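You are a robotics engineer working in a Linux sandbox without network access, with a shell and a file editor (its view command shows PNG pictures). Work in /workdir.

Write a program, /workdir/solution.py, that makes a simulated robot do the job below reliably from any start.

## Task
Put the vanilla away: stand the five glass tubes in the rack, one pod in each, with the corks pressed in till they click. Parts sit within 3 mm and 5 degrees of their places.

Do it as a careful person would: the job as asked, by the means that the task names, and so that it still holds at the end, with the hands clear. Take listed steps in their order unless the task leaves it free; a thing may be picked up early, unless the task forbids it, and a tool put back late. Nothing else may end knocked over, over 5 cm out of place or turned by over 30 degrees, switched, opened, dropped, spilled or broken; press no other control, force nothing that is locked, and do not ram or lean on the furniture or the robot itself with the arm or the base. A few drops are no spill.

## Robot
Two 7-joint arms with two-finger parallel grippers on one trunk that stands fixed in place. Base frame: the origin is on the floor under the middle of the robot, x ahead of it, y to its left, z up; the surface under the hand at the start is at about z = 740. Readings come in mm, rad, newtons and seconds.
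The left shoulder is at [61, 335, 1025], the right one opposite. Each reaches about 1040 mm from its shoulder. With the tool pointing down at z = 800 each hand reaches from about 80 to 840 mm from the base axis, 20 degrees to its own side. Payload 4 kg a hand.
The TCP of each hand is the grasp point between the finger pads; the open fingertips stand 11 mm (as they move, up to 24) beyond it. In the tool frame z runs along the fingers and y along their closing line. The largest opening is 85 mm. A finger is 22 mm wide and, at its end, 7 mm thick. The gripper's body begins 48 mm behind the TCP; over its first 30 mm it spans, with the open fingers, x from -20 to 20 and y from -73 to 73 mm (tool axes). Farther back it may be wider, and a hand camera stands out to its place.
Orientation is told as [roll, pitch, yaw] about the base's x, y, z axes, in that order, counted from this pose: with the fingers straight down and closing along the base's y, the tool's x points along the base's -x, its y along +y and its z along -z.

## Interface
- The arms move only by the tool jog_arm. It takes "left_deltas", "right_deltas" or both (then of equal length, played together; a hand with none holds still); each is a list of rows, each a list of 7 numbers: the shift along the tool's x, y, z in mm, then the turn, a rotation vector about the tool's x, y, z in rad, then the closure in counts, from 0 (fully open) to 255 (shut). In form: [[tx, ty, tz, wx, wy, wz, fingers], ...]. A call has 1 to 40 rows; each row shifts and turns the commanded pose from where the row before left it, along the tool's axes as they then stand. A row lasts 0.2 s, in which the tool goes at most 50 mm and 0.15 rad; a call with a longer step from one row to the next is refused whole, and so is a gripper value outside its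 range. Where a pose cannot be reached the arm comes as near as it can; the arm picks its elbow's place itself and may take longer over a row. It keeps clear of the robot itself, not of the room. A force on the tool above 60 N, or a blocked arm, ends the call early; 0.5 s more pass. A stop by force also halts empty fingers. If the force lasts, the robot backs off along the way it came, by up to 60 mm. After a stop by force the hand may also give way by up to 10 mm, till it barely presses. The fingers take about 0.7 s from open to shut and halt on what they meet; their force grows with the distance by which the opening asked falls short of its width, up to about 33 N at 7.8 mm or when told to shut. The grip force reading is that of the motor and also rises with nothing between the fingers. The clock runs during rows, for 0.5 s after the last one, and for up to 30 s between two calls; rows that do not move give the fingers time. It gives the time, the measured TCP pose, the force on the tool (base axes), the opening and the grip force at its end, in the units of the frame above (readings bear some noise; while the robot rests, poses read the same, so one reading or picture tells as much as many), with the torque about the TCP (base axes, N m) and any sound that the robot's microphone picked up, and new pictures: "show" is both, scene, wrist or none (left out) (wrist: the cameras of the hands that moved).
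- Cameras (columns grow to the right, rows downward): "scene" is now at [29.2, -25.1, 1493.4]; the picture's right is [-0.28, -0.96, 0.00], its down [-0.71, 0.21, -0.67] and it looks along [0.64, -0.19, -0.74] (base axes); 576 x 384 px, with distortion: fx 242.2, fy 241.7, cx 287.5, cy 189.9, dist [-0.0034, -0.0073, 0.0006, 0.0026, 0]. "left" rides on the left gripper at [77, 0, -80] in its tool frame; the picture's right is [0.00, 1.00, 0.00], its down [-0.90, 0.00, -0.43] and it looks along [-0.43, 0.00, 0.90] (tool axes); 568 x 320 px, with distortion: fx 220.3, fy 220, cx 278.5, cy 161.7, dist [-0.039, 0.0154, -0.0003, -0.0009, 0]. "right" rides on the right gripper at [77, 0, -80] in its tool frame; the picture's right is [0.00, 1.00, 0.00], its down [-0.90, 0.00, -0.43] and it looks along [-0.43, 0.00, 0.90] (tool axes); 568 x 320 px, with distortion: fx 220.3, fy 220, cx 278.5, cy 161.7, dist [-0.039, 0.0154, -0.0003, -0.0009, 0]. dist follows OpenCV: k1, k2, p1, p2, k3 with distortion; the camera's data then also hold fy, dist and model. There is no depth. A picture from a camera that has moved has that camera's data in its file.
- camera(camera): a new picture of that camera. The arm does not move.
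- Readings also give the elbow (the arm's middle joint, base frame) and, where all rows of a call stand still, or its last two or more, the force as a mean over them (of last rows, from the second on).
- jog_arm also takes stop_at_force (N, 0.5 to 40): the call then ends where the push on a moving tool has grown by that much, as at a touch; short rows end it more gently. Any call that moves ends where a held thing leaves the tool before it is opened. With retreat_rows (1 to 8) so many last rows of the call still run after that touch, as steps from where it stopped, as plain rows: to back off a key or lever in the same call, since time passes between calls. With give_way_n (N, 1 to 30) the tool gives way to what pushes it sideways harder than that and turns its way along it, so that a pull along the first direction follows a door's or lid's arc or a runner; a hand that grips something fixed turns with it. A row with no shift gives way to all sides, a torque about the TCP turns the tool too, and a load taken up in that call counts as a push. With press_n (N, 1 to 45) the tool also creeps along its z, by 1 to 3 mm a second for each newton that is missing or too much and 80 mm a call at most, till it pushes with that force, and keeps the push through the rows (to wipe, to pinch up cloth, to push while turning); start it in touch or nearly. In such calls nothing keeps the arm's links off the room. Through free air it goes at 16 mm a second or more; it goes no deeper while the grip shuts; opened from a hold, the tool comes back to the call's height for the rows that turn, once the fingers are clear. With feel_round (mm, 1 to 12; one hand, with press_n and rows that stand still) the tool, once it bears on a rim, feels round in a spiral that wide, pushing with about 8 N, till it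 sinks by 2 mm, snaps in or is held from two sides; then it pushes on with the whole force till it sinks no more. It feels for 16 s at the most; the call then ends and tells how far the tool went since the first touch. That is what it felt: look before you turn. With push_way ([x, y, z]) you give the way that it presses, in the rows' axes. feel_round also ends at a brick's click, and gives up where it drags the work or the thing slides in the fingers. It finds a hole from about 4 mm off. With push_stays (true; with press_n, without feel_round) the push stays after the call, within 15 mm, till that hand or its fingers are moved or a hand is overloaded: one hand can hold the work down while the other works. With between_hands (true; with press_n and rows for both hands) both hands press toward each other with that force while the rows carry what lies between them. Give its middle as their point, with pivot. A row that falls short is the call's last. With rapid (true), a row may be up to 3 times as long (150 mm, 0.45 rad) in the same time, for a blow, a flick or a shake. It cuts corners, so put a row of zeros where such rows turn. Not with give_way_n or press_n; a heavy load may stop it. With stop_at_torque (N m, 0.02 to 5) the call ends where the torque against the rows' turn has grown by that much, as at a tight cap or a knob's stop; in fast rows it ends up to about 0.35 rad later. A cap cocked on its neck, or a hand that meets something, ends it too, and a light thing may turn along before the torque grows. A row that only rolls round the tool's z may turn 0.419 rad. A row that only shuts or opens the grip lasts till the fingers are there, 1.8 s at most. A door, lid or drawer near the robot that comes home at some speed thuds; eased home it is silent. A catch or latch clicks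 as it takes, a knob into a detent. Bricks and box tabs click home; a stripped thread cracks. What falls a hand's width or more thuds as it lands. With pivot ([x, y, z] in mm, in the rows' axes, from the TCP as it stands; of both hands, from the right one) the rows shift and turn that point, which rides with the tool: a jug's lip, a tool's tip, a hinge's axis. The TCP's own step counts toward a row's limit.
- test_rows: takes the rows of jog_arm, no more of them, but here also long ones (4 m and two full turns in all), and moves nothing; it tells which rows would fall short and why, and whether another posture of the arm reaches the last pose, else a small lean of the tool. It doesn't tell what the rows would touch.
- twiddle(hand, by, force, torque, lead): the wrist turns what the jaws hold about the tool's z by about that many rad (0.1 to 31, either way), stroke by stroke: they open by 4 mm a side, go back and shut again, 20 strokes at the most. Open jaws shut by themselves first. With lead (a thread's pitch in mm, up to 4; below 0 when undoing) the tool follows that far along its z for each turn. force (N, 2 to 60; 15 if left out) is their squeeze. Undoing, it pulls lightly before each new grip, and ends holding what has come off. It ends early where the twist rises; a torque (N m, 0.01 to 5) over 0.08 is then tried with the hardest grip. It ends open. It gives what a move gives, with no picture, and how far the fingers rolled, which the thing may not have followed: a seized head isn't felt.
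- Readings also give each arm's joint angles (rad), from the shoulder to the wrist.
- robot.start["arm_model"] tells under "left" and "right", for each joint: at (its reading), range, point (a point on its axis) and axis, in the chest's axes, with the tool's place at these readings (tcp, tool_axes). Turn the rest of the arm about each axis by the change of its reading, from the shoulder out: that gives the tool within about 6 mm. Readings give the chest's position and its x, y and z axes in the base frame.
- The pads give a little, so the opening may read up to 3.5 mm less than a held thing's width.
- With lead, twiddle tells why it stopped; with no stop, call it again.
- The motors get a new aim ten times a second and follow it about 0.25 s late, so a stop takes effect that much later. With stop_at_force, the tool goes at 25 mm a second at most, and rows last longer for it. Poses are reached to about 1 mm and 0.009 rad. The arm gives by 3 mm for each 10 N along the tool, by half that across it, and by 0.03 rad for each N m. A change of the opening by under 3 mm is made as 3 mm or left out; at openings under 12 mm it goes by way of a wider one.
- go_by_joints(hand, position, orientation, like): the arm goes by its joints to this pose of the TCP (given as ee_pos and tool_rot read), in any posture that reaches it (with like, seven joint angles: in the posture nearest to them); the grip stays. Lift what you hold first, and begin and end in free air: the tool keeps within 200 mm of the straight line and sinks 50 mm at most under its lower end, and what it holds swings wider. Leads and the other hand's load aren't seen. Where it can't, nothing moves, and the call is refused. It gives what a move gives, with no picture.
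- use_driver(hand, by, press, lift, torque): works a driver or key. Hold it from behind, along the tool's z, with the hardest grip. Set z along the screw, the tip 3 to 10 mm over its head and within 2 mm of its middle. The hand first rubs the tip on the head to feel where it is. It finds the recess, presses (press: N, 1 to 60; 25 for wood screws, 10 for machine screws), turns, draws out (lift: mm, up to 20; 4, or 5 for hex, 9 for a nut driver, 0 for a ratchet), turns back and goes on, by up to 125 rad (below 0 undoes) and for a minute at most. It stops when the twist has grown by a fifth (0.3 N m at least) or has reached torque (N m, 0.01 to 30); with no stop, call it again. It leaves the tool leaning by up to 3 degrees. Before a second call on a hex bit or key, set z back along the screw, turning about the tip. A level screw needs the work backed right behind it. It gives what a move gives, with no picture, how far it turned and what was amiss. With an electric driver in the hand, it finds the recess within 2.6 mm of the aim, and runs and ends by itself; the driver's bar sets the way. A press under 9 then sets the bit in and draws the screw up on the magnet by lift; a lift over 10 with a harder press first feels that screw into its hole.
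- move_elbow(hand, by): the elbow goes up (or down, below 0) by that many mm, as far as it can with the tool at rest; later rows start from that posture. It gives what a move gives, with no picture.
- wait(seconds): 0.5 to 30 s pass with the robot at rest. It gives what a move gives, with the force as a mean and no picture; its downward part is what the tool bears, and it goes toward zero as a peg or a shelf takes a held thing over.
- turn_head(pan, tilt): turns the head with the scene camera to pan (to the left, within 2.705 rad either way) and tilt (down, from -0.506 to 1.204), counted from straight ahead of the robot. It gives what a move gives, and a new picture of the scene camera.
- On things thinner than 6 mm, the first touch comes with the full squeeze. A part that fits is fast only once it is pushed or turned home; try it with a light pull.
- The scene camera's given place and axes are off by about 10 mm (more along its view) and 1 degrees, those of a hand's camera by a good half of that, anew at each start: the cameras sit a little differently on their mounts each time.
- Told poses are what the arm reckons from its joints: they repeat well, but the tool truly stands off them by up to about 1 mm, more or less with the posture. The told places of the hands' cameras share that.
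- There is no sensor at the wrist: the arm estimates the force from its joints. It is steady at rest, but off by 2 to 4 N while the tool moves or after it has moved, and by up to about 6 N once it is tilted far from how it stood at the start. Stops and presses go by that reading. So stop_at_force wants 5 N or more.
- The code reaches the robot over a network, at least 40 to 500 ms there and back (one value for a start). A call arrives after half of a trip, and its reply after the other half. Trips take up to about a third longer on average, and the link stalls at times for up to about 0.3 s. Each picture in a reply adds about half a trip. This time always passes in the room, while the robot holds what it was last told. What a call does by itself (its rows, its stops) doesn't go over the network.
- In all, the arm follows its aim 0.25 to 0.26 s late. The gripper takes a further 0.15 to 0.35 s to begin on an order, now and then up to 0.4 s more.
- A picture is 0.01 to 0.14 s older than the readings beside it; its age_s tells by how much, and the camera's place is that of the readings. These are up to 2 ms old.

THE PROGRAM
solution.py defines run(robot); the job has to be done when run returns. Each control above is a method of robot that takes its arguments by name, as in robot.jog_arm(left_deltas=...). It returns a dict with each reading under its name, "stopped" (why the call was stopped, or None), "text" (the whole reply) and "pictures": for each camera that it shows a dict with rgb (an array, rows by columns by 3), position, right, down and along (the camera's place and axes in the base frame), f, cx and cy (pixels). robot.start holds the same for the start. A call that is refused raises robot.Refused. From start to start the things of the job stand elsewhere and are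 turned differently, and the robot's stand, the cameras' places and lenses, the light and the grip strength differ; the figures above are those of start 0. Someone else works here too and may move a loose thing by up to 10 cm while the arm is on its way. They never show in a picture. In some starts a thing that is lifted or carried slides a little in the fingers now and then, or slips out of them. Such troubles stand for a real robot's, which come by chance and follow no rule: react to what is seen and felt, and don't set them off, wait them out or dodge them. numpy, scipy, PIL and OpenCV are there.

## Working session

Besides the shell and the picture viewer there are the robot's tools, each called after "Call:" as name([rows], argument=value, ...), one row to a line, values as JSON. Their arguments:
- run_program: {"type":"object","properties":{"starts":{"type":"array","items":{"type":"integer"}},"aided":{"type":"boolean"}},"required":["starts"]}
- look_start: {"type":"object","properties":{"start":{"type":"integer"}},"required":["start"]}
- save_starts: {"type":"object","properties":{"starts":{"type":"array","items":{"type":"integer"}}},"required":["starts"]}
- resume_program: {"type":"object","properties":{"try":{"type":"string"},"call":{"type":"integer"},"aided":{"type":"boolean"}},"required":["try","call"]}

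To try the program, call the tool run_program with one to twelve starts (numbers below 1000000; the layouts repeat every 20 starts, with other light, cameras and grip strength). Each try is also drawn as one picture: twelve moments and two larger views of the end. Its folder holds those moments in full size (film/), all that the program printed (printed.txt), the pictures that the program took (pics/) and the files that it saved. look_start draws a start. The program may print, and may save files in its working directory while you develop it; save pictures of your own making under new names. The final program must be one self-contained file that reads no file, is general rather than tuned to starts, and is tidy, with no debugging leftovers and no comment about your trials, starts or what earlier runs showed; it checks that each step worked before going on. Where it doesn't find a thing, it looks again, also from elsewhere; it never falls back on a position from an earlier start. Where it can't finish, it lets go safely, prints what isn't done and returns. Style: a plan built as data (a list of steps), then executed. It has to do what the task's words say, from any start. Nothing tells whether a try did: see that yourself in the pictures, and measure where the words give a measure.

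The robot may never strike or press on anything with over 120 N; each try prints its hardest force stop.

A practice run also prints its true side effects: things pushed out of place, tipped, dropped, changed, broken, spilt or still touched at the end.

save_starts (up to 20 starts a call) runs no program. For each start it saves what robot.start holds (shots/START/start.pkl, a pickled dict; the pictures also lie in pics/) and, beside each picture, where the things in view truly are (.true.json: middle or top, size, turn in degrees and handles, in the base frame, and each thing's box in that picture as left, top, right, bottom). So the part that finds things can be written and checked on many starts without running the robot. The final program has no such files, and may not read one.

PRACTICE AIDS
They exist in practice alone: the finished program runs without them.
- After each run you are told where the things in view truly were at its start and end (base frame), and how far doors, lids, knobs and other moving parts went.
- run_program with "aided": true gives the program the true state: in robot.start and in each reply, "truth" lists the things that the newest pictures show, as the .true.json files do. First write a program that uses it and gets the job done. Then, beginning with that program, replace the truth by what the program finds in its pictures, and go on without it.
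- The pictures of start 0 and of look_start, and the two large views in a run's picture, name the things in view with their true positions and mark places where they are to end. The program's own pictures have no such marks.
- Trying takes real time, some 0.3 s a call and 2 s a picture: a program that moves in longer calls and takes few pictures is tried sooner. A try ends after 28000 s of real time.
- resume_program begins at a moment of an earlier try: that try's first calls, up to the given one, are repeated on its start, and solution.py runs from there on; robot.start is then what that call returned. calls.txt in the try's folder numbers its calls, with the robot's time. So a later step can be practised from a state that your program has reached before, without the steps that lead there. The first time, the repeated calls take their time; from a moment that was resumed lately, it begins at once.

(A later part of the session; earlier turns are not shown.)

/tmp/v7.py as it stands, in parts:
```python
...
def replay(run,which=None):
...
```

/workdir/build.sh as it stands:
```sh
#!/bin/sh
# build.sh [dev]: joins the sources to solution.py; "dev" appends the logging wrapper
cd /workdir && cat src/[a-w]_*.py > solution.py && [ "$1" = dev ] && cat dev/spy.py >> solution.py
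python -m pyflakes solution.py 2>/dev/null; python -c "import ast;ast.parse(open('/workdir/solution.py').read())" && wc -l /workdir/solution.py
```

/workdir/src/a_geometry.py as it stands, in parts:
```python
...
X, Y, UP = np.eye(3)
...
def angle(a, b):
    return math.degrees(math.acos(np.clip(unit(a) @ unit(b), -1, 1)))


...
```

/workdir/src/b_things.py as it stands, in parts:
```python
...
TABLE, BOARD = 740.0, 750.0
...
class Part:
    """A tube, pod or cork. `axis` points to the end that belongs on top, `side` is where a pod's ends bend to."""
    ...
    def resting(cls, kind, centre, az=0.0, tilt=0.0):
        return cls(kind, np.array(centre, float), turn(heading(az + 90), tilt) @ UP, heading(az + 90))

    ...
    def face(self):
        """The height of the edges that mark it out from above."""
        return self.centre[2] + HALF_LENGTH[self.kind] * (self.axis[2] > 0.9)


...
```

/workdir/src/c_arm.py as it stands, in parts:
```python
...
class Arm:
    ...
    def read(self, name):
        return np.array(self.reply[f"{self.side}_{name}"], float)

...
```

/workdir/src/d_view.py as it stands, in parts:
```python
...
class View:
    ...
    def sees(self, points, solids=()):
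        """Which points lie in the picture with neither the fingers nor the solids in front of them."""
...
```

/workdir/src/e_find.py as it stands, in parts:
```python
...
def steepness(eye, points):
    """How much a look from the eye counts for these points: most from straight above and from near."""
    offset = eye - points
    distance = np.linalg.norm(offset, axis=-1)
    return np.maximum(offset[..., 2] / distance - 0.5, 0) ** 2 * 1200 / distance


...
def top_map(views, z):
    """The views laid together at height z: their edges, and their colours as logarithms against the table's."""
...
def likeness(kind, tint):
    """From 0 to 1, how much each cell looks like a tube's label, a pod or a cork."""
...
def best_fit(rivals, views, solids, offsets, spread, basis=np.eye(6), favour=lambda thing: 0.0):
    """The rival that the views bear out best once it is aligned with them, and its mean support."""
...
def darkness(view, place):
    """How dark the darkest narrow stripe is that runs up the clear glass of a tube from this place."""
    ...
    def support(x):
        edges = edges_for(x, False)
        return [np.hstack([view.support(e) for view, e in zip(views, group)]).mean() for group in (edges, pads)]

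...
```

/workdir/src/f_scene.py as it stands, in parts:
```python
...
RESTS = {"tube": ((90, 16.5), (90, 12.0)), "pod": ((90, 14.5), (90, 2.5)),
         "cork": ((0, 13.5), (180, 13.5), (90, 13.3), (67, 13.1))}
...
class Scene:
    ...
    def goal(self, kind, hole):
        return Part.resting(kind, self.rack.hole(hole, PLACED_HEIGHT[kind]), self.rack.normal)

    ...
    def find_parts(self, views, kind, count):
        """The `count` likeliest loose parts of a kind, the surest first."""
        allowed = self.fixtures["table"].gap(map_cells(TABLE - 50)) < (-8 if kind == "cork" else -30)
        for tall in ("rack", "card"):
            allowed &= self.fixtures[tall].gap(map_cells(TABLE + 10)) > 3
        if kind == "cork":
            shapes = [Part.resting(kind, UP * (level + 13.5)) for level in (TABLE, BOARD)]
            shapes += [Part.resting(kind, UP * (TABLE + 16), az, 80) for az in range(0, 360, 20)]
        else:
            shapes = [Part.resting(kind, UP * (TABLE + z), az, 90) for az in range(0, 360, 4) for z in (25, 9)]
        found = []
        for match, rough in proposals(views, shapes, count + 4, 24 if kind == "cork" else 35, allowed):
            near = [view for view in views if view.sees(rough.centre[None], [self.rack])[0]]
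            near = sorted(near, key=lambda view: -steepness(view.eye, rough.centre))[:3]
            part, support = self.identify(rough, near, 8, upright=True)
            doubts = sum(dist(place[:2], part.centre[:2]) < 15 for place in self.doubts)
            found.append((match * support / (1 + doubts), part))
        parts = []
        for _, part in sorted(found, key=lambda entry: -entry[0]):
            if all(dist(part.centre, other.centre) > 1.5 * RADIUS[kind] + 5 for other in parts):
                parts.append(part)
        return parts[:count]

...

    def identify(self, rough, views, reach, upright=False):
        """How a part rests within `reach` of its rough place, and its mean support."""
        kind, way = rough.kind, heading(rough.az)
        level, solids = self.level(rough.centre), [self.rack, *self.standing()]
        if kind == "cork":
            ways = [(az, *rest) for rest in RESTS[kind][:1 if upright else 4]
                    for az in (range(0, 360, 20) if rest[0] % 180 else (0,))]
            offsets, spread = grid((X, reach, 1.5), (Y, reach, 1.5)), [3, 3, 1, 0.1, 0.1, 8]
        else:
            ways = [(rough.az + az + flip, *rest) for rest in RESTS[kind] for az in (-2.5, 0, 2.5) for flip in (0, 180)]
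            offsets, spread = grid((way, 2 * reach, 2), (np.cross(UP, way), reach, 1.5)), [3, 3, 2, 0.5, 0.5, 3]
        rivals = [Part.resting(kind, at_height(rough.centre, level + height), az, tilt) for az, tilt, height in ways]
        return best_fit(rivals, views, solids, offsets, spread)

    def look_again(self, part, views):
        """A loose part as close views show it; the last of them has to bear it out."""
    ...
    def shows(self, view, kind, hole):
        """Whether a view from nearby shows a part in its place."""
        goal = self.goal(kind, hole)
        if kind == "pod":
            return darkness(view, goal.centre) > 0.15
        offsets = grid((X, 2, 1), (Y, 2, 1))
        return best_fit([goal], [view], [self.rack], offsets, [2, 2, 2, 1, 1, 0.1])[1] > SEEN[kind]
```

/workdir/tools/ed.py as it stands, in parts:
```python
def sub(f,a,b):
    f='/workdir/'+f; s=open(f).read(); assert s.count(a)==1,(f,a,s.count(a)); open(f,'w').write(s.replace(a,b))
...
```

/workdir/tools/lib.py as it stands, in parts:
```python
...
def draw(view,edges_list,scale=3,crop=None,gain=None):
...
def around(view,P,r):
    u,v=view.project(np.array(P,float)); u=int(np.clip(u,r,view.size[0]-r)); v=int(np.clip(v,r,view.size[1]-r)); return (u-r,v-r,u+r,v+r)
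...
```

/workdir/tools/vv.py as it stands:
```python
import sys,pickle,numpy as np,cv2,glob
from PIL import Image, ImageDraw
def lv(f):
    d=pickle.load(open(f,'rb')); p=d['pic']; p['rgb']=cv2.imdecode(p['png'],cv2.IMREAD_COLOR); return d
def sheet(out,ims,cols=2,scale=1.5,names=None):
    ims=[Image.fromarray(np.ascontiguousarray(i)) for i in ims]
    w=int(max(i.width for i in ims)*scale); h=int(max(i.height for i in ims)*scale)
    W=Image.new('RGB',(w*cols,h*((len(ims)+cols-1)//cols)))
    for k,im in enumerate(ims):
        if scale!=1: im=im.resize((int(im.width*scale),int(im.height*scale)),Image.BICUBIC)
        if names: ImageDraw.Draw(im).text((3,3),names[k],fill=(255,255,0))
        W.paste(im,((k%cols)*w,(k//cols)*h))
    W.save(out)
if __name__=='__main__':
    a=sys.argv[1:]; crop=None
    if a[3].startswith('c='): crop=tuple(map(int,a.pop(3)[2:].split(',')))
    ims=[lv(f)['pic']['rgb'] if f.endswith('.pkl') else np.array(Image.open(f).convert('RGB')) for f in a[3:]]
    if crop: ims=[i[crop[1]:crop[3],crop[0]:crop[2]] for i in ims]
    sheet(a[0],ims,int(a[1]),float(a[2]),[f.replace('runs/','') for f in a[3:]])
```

```bash
cd /workdir && cat dev/spy.py && cat tools/lib.py && cat /tmp/v7.py; ls runs | tail -30
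```

```text
# ================= development only: logs against the truth, saves pictures
import pickle, time, traceback
KIND = {'glass tube': 'tube', 'whole vanilla pod': 'pod', 'cork stopper': 'cork', 'tube rack': 'rack'}
np.set_printoptions(suppress=True, precision=1, linewidth=200)
class Spy:
    def __init__(s, robot):
        s.r, s.start, s.Refused = robot, robot.start, robot.Refused; s.n = 0; s.last = dict(robot.start); s.tags = []; s.truth = None; s.job = None
        s.f = open('log.txt', 'w'); s.step = ''
    def log(s, *a):
        print(*a, file=s.f, flush=True)
    def __getattr__(s, name):
        def call(**kw):
            rep = getattr(s.r, name)(**kw); s.n += 1
            s.last.update({k: v for k, v in rep.items() if k != 'pictures'})
            side = kw.get('hand') or kw.get('camera') or ('left' if 'left_deltas' in kw else 'right')
            tag = s.tags[-1] if s.tags else ''
            if name == 'camera':
                pic = dict(rep['pictures'][side]); pic['png'] = cv2.imencode('.png', pic.pop('rgb'))[1]; s.truth = rep.get('truth')
                J = s.job; flat = lambda t: None if t is None else dict(vars(t))
                state = dict(mount=J.arms[side].mount, fixtures={k: flat(v) for k, v in J.scene.fixtures.items()}, loose=[flat(p) for p in J.scene.loose], placed=set(J.scene.placed), held={h: flat(a.held) for h, a in J.arms.items()}, step=s.step)
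                pickle.dump(dict(pic=pic, cam=side, tag=tag, truth=s.truth, state=state, readings={k: v for k, v in s.last.items() if k not in ('text', 'truth', 'arm_model')}), open(f'v{s.n:04d}_{tag}_{side}.pkl', 'wb'))
                s.log(f'  {s.n} PIC {tag} {side}')
            else:
                s.log(' ', s.n, rep['time_s'], name[:3], side[0], tag, len(kw.get(side + '_deltas', [])), rep[side + '_ee_pos'], 'w', rep[side + '_width'], 'F', rep[side + '_wrist_force'], np.round(rep[side + '_joint angles'], 2).tolist(), (rep['stopped'] or '')[:60], ('HEARD ' + str(rep['heard'])) if rep.get('heard') else '')
                if rep.get('heard') and rep['heard'] != 'snap': print('   heard', rep['heard'], 'at call', s.n, s.step, tag)
            return rep
        return call
    def err(s, thing):
        T = [t for t in s.truth or [] if KIND.get(t['name']) == thing.kind]
        if not T: return ''
        t = min(T, key=lambda t: dist(t['centre'], thing.centre)); c = np.array(t['centre']); c[2] = np.mean(t['foot_top_z'])
        if thing.kind == 'rack': return f"err {(thing.centre - c)[:2]} {thing.normal - t['yaw'] - 90:.1f}"
        a = math.radians(t['tilt']); ax = heading(t['yaw'] + 90) * math.sin(a) + UP * math.cos(a); e = angle(ax, thing.axis)
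        if thing.kind == 'pod' and e > 90: ax, e = -ax, 180 - e
        return f"err {thing.centre - c} {e:.1f}deg foot {thing.centre - c - (thing.axis - ax) * HALF_LENGTH[thing.kind]} (tilt {t['tilt']})"
SPY = None
def tagged(cls, name, tag=None, after=None):
    f = getattr(cls, name)
    def g(self, *a, **k):
        if tag: SPY.tags.append(tag)
        try: r = f(self, *a, **k)
        finally:
            if tag: SPY.tags.pop()
        if after: after(self, r, *a)
        return r
    setattr(cls, name, g)
for _n in ('survey', 'calibrate', 'witness', 'is_in_place', 'take', 'close_on', 'line_up', 'insert', 'set_down', 'press', 'park'): tagged(Job, _n, _n.replace('_', ''))
tagged(Scene, 'take_stock', after=lambda sc, r, *a: [SPY.log('STOCK', P.kind, P.centre, round(getattr(P, 'normal', None) or 0, 1)) for P in [*sc.fixtures.values(), *sc.loose]])
tagged(Scene, 'follow_rack', after=lambda sc, r, *a: SPY.log('RACK', SPY.err(sc.rack)))
tagged(Scene, 'in_hand', after=lambda sc, r, held, pose, *a: SPY.log('HELD', held.kind, 'kept' if r is held else 'ADOPTED', 'prior', SPY.err(held.from_tool(*pose))))
tagged(Arm, 'feel_down', after=lambda arm, r, drop, *a: SPY.log('FEEL', SPY.tags[-1], arm.held.kind if arm.held else '', f'drop {drop:.1f} left {r:.1f}'))
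tagged(Arm, 'feel_round', after=lambda arm, r: SPY.log('ROUND', arm.held.kind, f'sank {r:.1f}'))
_bf, _cal, _dk, _attempt, _run = best_fit, calibrate, darkness, attempt, run
def best_fit(*a, **k):
    r = _bf(*a, **k); import sys; fr = sys._getframe(1); who = fr.f_code.co_name
    if who == 'identify': who = fr.f_back.f_code.co_name
    SPY.log('FIT', who, r[0].kind, f'{r[1]:.2f}', r[0].centre, '' if isinstance(r[0], Fixture) else f'tilt {angle(r[0].axis, UP):.0f}', SPY.err(r[0]) if who != 'find_parts' else '')
    return r
def calibrate(*a):
    r = _cal(*a); SPY.log('CAL', r[0].round(2).tolist(), f'{r[2]:.2f}', SPY.err(r[1]), len(a[0])); return r
def darkness(*a):
    r = _dk(*a); SPY.log('DARK', f'{r:.2f}', SPY.err(Part.resting('pod', a[1]))); return r
def attempt(robot, job, step):
    SPY.job = job; SPY.step = step.name; SPY.log('STEP', step.name, 'cpu %.0f' % time.process_time())
    act = step.action
    def action(*a):
        try: return act(*a)
        except Exception as e:
            SPY.log('TROUBLE', type(e).__name__, e); print('   [call %d]' % SPY.n, end=' '); raise
    return _attempt(robot, job, replace(step, action=action))
def run(robot):
    global SPY
    SPY = Spy(robot)
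    try: _run(SPY)
    except Exception: traceback.print_exc(); SPY.log(traceback.format_exc())
    print('calls', SPY.n, 'time', SPY.last['time_s'], 'cpu %.0f' % time.process_time())
import sys,glob,json,time,os; sys.path.insert(0,'/workdir/tools')
from vv import *
for _f in sorted(glob.glob('/workdir/src/[a-w]_*.py')): exec(compile(open(_f).read(),_f,'exec'))
np.set_printoptions(suppress=True,precision=2,linewidth=200)
RUNS=[2,3,4,5,7,8,9,10,11,12,13]
def files(n,pat): return sorted(glob.glob(f'/workdir/runs/008_start{n}/v*_{pat}.pkl'))
def true_rack(d):
    t=[t for t in d['truth'] if t['name']=='tube rack'][0]; return Fixture('rack',at_height(t['centre'],TABLE),t['yaw']+90)
def draw(view,edges_list,scale=3,crop=None,gain=None):
    im=view.rgb.copy(); 
    if crop is not None: x0,y0,x1,y1=crop; im=im[y0:y1,x0:x1]
    else: x0=y0=0
    if gain is None: gain=min(2.5,230/np.percentile(im,98))
    im=cv2.resize(np.clip(im*gain,0,255).astype(np.uint8),None,fx=scale,fy=scale,interpolation=cv2.INTER_CUBIC)
    for e,col in edges_list:
        for p in view.project(e[:,0] if e.ndim==3 else e):
            q=(p-[x0,y0]+.5)*scale-.5
            if np.abs(q).max()<5000: cv2.circle(im,(int(round(q[0]*8)),int(round(q[1]*8))),9,col,-1,cv2.LINE_AA,3)
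    return im
def around(view,P,r):
    u,v=view.project(np.array(P,float)); u=int(np.clip(u,r,view.size[0]-r)); v=int(np.clip(v,r,view.size[1]-r)); return (u-r,v-r,u+r,v+r)
def tool_pose(d,side):
    r=d['readings']; return np.array(r[side+'_ee_pos']),Rotation.from_euler('xyz',r[side+'_tool_rot']).as_matrix()@TOOL_AT_REST
def mounts(): return pickle.load(open('/workdir/out/mounts.pkl','rb'))
def plane_img(v,o,u,w,ur,wr,res):
    a=np.arange(ur[0],ur[1],res); b=np.arange(wr[0],wr[1],res)
    return lookup(v.rgb,v.project(np.array(o,float)+a[None,:,None]*u+b[:,None,None]*w))
def gridded(im,ur,vr,res,step=10,gain=None):
    if gain is None: gain=230/np.percentile(im,99)
    im=np.ascontiguousarray(np.clip(im*gain,0,255).astype(np.uint8))
    for u in range(int(np.ceil(ur[0]/step))*step,int(np.ceil(ur[1])),step):
        x=int(round((u-ur[0])/res)); im[:,x:x+1][::4]=(0,255,255); cv2.putText(im,str(u),(x+1,10),0,0.36,(255,255,0))
    for v in range(int(np.ceil(vr[0]/step))*step,int(np.ceil(vr[1])),step):
        y=int(round((v-vr[0])/res)); im[y:y+1,::4]=(0,255,255); cv2.putText(im,str(v),(1,y-1),0,0.36,(255,255,0))
    return im
def hand_view(d,mount=np.zeros(6)):
    return View(d['pic'],d['cam'],tool_pose(d,d['cam']),d['readings'][d['cam']+'_width'],mount)
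KIND = {'glass tube': 'tube', 'whole vanilla pod': 'pod', 'cork stopper': 'cork'}
def true_parts(d,kind=None):
    out=[]
    for t in d['truth']:
        k=KIND.get(t['name'])
        if k and kind in (None,k):
            c=np.array(t['centre']); a=math.radians(t['tilt']); c[2]=np.mean(t['foot_top_z']); out.append((k,c,heading(t['yaw']+90)*math.sin(a)+UP*math.cos(a),t))
    return out
def tp(P):
    k,c,a,t=P; return Part.resting(k,c,t['yaw']+90,t['tilt'])
def fit_part(P,views,spread,reaches=(3,3,2,2,1.2,1.2,.8,.8)):
    seen=[v.sees(P.edges(v.eye)[:,0],[P]) for v in views]
    x=align(views,lambda x:[P.shifted(x).edges(v.eye)[s] for v,s in zip(views,seen)],spread,reaches); Q=P.shifted(x)
    return Q,x,[float(v.support(Q.edges(v.eye)[s]).mean()) for v,s in zip(views,seen)]
def rfiles(run,pat='*'): return sorted(glob.glob(f'/workdir/runs/{run}/v{pat}.pkl'))
def load(f):
    d=lv(f); st=d['state']; sc=Scene(); sc.fixtures={k:Fixture(**v) for k,v in st['fixtures'].items()}; sc.loose=[Part(**p) for p in st['loose']]; sc.placed=st['placed']
    d['held']={h:(Part(**p).from_tool(*tool_pose(d,h)) if p else None) for h,p in st['held'].items()}
    return d,hand_view(d,st['mount']),sc
def seen_edges(t,v,solids=()):
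    e=t.edges(v.eye); return e[v.sees(e[:,0],[t,*solids])]
# replays the surveys of a run offline and lists the cork candidates
exec(open('/workdir/tools/lib.py').read())
def surveys(run):
    F=rfiles(run); out=[]; cur=[]
    for f in F:
        if '_survey_' in f or '_calibrate_' in f: cur.append(f)
        elif cur: out.append((cur[-20:],f)); cur=[]
    return out
def replay(run,which=None):
  for i,(F,nxt) in enumerate(surveys(run)):
    if which is not None and i not in which: continue
    dn,_,sc=load(nxt); m={}
    for f in rfiles(run,'*_witness_*')[:40]:
        d=pickle.load(open(f,'rb')); m.setdefault(d['cam'],d['state']['mount'])
    D=[lv(f) for f in F]; V=[hand_view(d,m[d['cam']]) for d in D]
    T={tuple(P[1]):P for d in D for P in true_parts(d,'cork') if P[1][2]<800}
    yield i,V,sc,list(T.values())
if __name__=='__main__':
  for run in sys.argv[1:]:
    for i,V,sc,T in replay(run,(0,1,2)):
        log=[]; pr=proposals
        def proposals(*a):
            r=pr(*a); log.extend(m for m,_ in r); return r
        idn=sc.identify; sup=[]
        def ident(*a,**k):
            r=idn(*a,**k); sup.append(r); return r
        sc.identify=ident; sc.find_parts(V,'cork',len(T)); proposals=pr
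        print(run,i,len(T),' '.join(('*' if min(dist(P.centre[:2],t[1][:2]) for t in T)<10 else '')+'%.0f/%.0f'%(m*100,s*100) for m,(P,s) in zip(log,sup)))
        if i==0:
            sc.fixtures.pop('card'); r=best_fit(sc.guesses(V,'card'),V,[],grid((X,3,1.5),(Y,3,1.5)),FLAT_SPREAD); print('   card',r[0].centre,r[0].normal,r[1])
002_start0
003_start0
004_start0
005_start0
006_start0
006_start1
007_start0
008_start10
008_start11
008_start12
008_start13
008_start2
008_start3
008_start4
008_start5
008_start6
008_start7
008_start8
008_start9
009_start17
009_start3
009_start4
010_start17
```

```bash
cd /workdir && ./build.sh dev && time python /tmp/v7.py 009_start17 009_start4 009_start3; cat tools/vv.py; cat tools/ed.py
```

```text
1503 /workdir/solution.py
009_start17 0 5 *57/54 *30/22 *30/26 *28/25 24/4 *16/19 14/14 12/6 12/6
   card [800.85 -29.6  740.  ] 8.440381827009208 0.44607833401654734
009_start17 1 3 *31/25 *29/28 *16/19 16/12 14/19 14/10 12/9
009_start17 2 1 17/12 14/13 *13/17 12/12 12/13
009_start4 0 5 *56/60 *38/29 *29/29 *27/26 *22/22 18/9 12/5 11/7 11/9
   card [837.79  80.99 740.  ] 3.0556788666556933 0.6235887120486108
009_start3 0 5 *44/39 *31/37 *28/22 *26/28 *23/27 16/9 15/9 13/14 12/15
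   card [845.37 -32.99 740.  ] -5.071492801622746 0.6916500177914957
import sys,pickle,numpy as np,cv2,glob
from PIL import Image, ImageDraw
def lv(f):
    d=pickle.load(open(f,'rb')); p=d['pic']; p['rgb']=cv2.imdecode(p['png'],cv2.IMREAD_COLOR); return d
def sheet(out,ims,cols=2,scale=1.5,names=None):
    ims=[Image.fromarray(np.ascontiguousarray(i)) for i in ims]
    w=int(max(i.width for i in ims)*scale); h=int(max(i.height for i in ims)*scale)
    W=Image.new('RGB',(w*cols,h*((len(ims)+cols-1)//cols)))
    for k,im in enumerate(ims):
        if scale!=1: im=im.resize((int(im.width*scale),int(im.height*scale)),Image.BICUBIC)
        if names: ImageDraw.Draw(im).text((3,3),names[k],fill=(255,255,0))
        W.paste(im,((k%cols)*w,(k//cols)*h))
    W.save(out)
if __name__=='__main__':
    a=sys.argv[1:]; crop=None
    if a[3].startswith('c='): crop=tuple(map(int,a.pop(3)[2:].split(',')))
    ims=[lv(f)['pic']['rgb'] if f.endswith('.pkl') else np.array(Image.open(f).convert('RGB')) for f in a[3:]]
    if crop: ims=[i[crop[1]:crop[3],crop[0]:crop[2]] for i in ims]
    sheet(a[0],ims,int(a[1]),float(a[2]),[f.replace('runs/','') for f in a[3:]])
def sub(f,a,b):
    f='/workdir/'+f; s=open(f).read(); assert s.count(a)==1,(f,a,s.count(a)); open(f,'w').write(s.replace(a,b))
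def between(f,a,b,new):
    f='/workdir/'+f; s=open(f).read(); i=s.index(a); j=s.index(b,i+1) if b else len(s); open(f,'w').write(s[:i]+new+s[j:])
real	0m25.498s
user	0m26.780s
sys	0m0.791s
```

```bash
cd /workdir && cat > /tmp/v8.py <<'EOF'
exec(open('/tmp/v7.py').read().split("if __name__")[0])
ims=[]
for i,V,sc,T in replay('009_start17',(0,2)):
    print([ (t[1],t[3]['tilt']) for t in T])
    c=np.array([738,-415,753.5])
    near=sorted([v for v in V if v.sees(c[None],[sc.rack])[0]],key=lambda v:-steepness(v.eye,c))[:4]
    for v in near:
        ims.append(draw(v,[],5,around(v,c,30)))
    e,t=top_map(V,767)
    L=likeness('cork',t)
    r,cc=int((-415-MAP_CORNER[1])/2),int((738-MAP_CORNER[0])/2)
    ims.append(cv2.resize(np.clip(np.exp(t[r-30:r+30,cc-30:cc+30])*150,0,255).astype(np.uint8),(300,300),interpolation=cv2.INTER_CUBIC))
    ims.append(cv2.resize(np.dstack([np.clip(L[r-30:r+30,cc-30:cc+30]*255,0,255).astype(np.uint8)]*3),(300,300),interpolation=cv2.INTER_CUBIC))
sheet('out/ud.png',ims,6,1)
EOF
python /tmp/v8.py
```

```text
[(array([ 498. , -391. ,  763.5]), 0), (array([ 438. , -117. ,  753.5]), 0), (array([ 738. , -415. ,  753.5]), 180), (array([ 474. , -498. ,  753.5]), 0), (array([ 366. , -436. ,  753.5]), 0)]
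[(array([ 738. , -415. ,  753.5]), 180)]
```

View /workdir/out/ud.png

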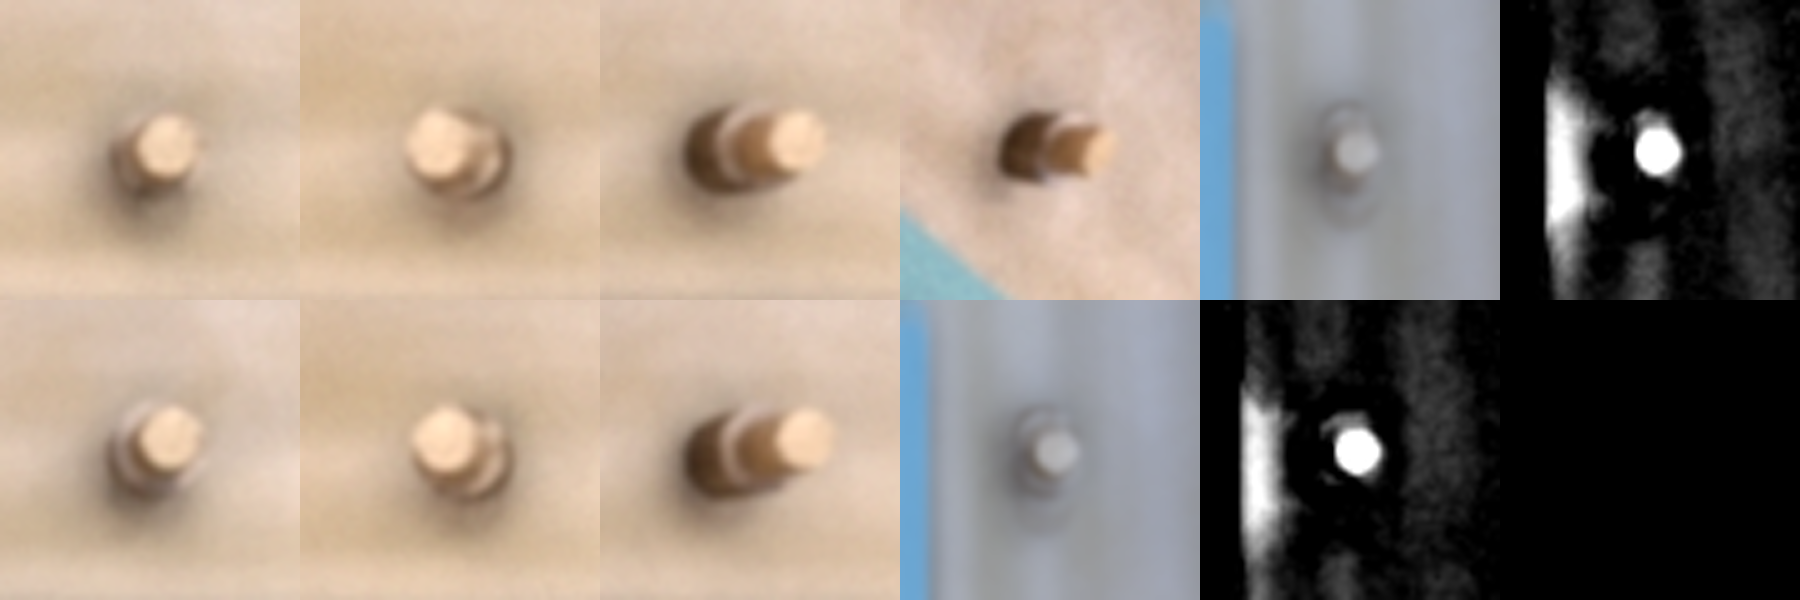

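```bash
cd /workdir && cat > /tmp/e.py <<'EOF'
exec(open('/workdir/tools/ed.py').read())
sub('src/b_things.py',"HALF_LENGTH[self.kind] * (self.axis[2] > 0.9)","HALF_LENGTH[self.kind] * (abs(self.axis[2]) > 0.9)")
sub('src/f_scene.py',"shapes = [Part.resting(kind, UP * (level + 13.5)) for level in (TABLE, BOARD)]","shapes = [Part.resting(kind, UP * (level + 13.5), 0, tilt) for level in (TABLE, BOARD) for tilt in (0, 180)]")
sub('src/f_scene.py',"self.identify(rough, near, 8, upright=True)","self.identify(rough, near, 8, within=30)")
sub('src/f_scene.py','''def identify(self, rough, views, reach, upright=False):
        """How a part rests within `reach` of its rough place, and its mean support."""''','''def identify(self, rough, views, reach, within=181):
        """How a part rests within `reach` of its rough place and `within` degrees of its rough axis; its support."""''')
sub('src/f_scene.py','''            ways = [(az, *rest) for rest in RESTS[kind][:1 if upright else 4]
                    for az in (range(0, 360, 20) if rest[0] % 180 else (0,))]
''','''            ways = [(az, *rest) for rest in RESTS[kind] for az in (range(0, 360, 20) if rest[0] % 180 else (0,))]
''')
sub('src/f_scene.py','''        return best_fit(rivals, views, solids, offsets, spread)

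    def look_again''','''        if kind == "cork":
            rivals = [rival for rival in rivals if angle(rival.axis, rough.axis) < within]
        return best_fit(rivals, views, solids, offsets, spread)

    def look_again''')
EOF
python /tmp/e.py; sed -i "s/'%.0f\/%.0f'%(m\*100,s\*100)/'%.0f\/%.0f@%.0f'%(m*100,s*100,angle(P.axis,UP))/" /tmp/v7.py; time python /tmp/v7.py 009_start17 009_start4 009_start3
```

```text
009_start17 0 5 *57/54@0 *47/26@180 *30/22@0 *30/26@0 *28/25@0 24/4@0 15/11@180 14/11@180 12/6@67
   card [800.85 -29.6  740.  ] 8.440381827009208 0.44607833401654734
009_start17 1 3 *52/26@180 *31/25@0 *29/28@0 16/19@180 16/8@90 15/13@180 14/10@0
009_start17 2 1 *48/28@180 17/12@0 15/13@180 14/9@90 12/8@67
009_start4 0 5 *56/60@0 *38/29@0 *29/29@0 *27/26@0 *22/40@67 18/9@0 12/9@90 12/9@180 11/7@180
   card [837.79  80.99 740.  ] 3.0556788666556933 0.6235887120486108
009_start3 0 5 *44/39@0 *31/37@0 *28/22@0 *26/28@0 *23/27@0 16/13@67 15/11@67 13/14@0 12/15@0
   card [845.37 -32.99 740.  ] -5.071492801622746 0.6916500177914957
real	0m26.289s
user	0m27.560s
sys	0m0.694s
```

```bash
cd /workdir && cat > /tmp/e.py <<'EOF'
exec(open('/workdir/tools/ed.py').read())
sub('src/f_scene.py',"darkness(view, goal.centre) > 0.15","darkness(view, goal.centre) > 0.28")
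EOF
python /tmp/e.py; ./build.sh dev
```

```text
1504 /workdir/solution.py
```

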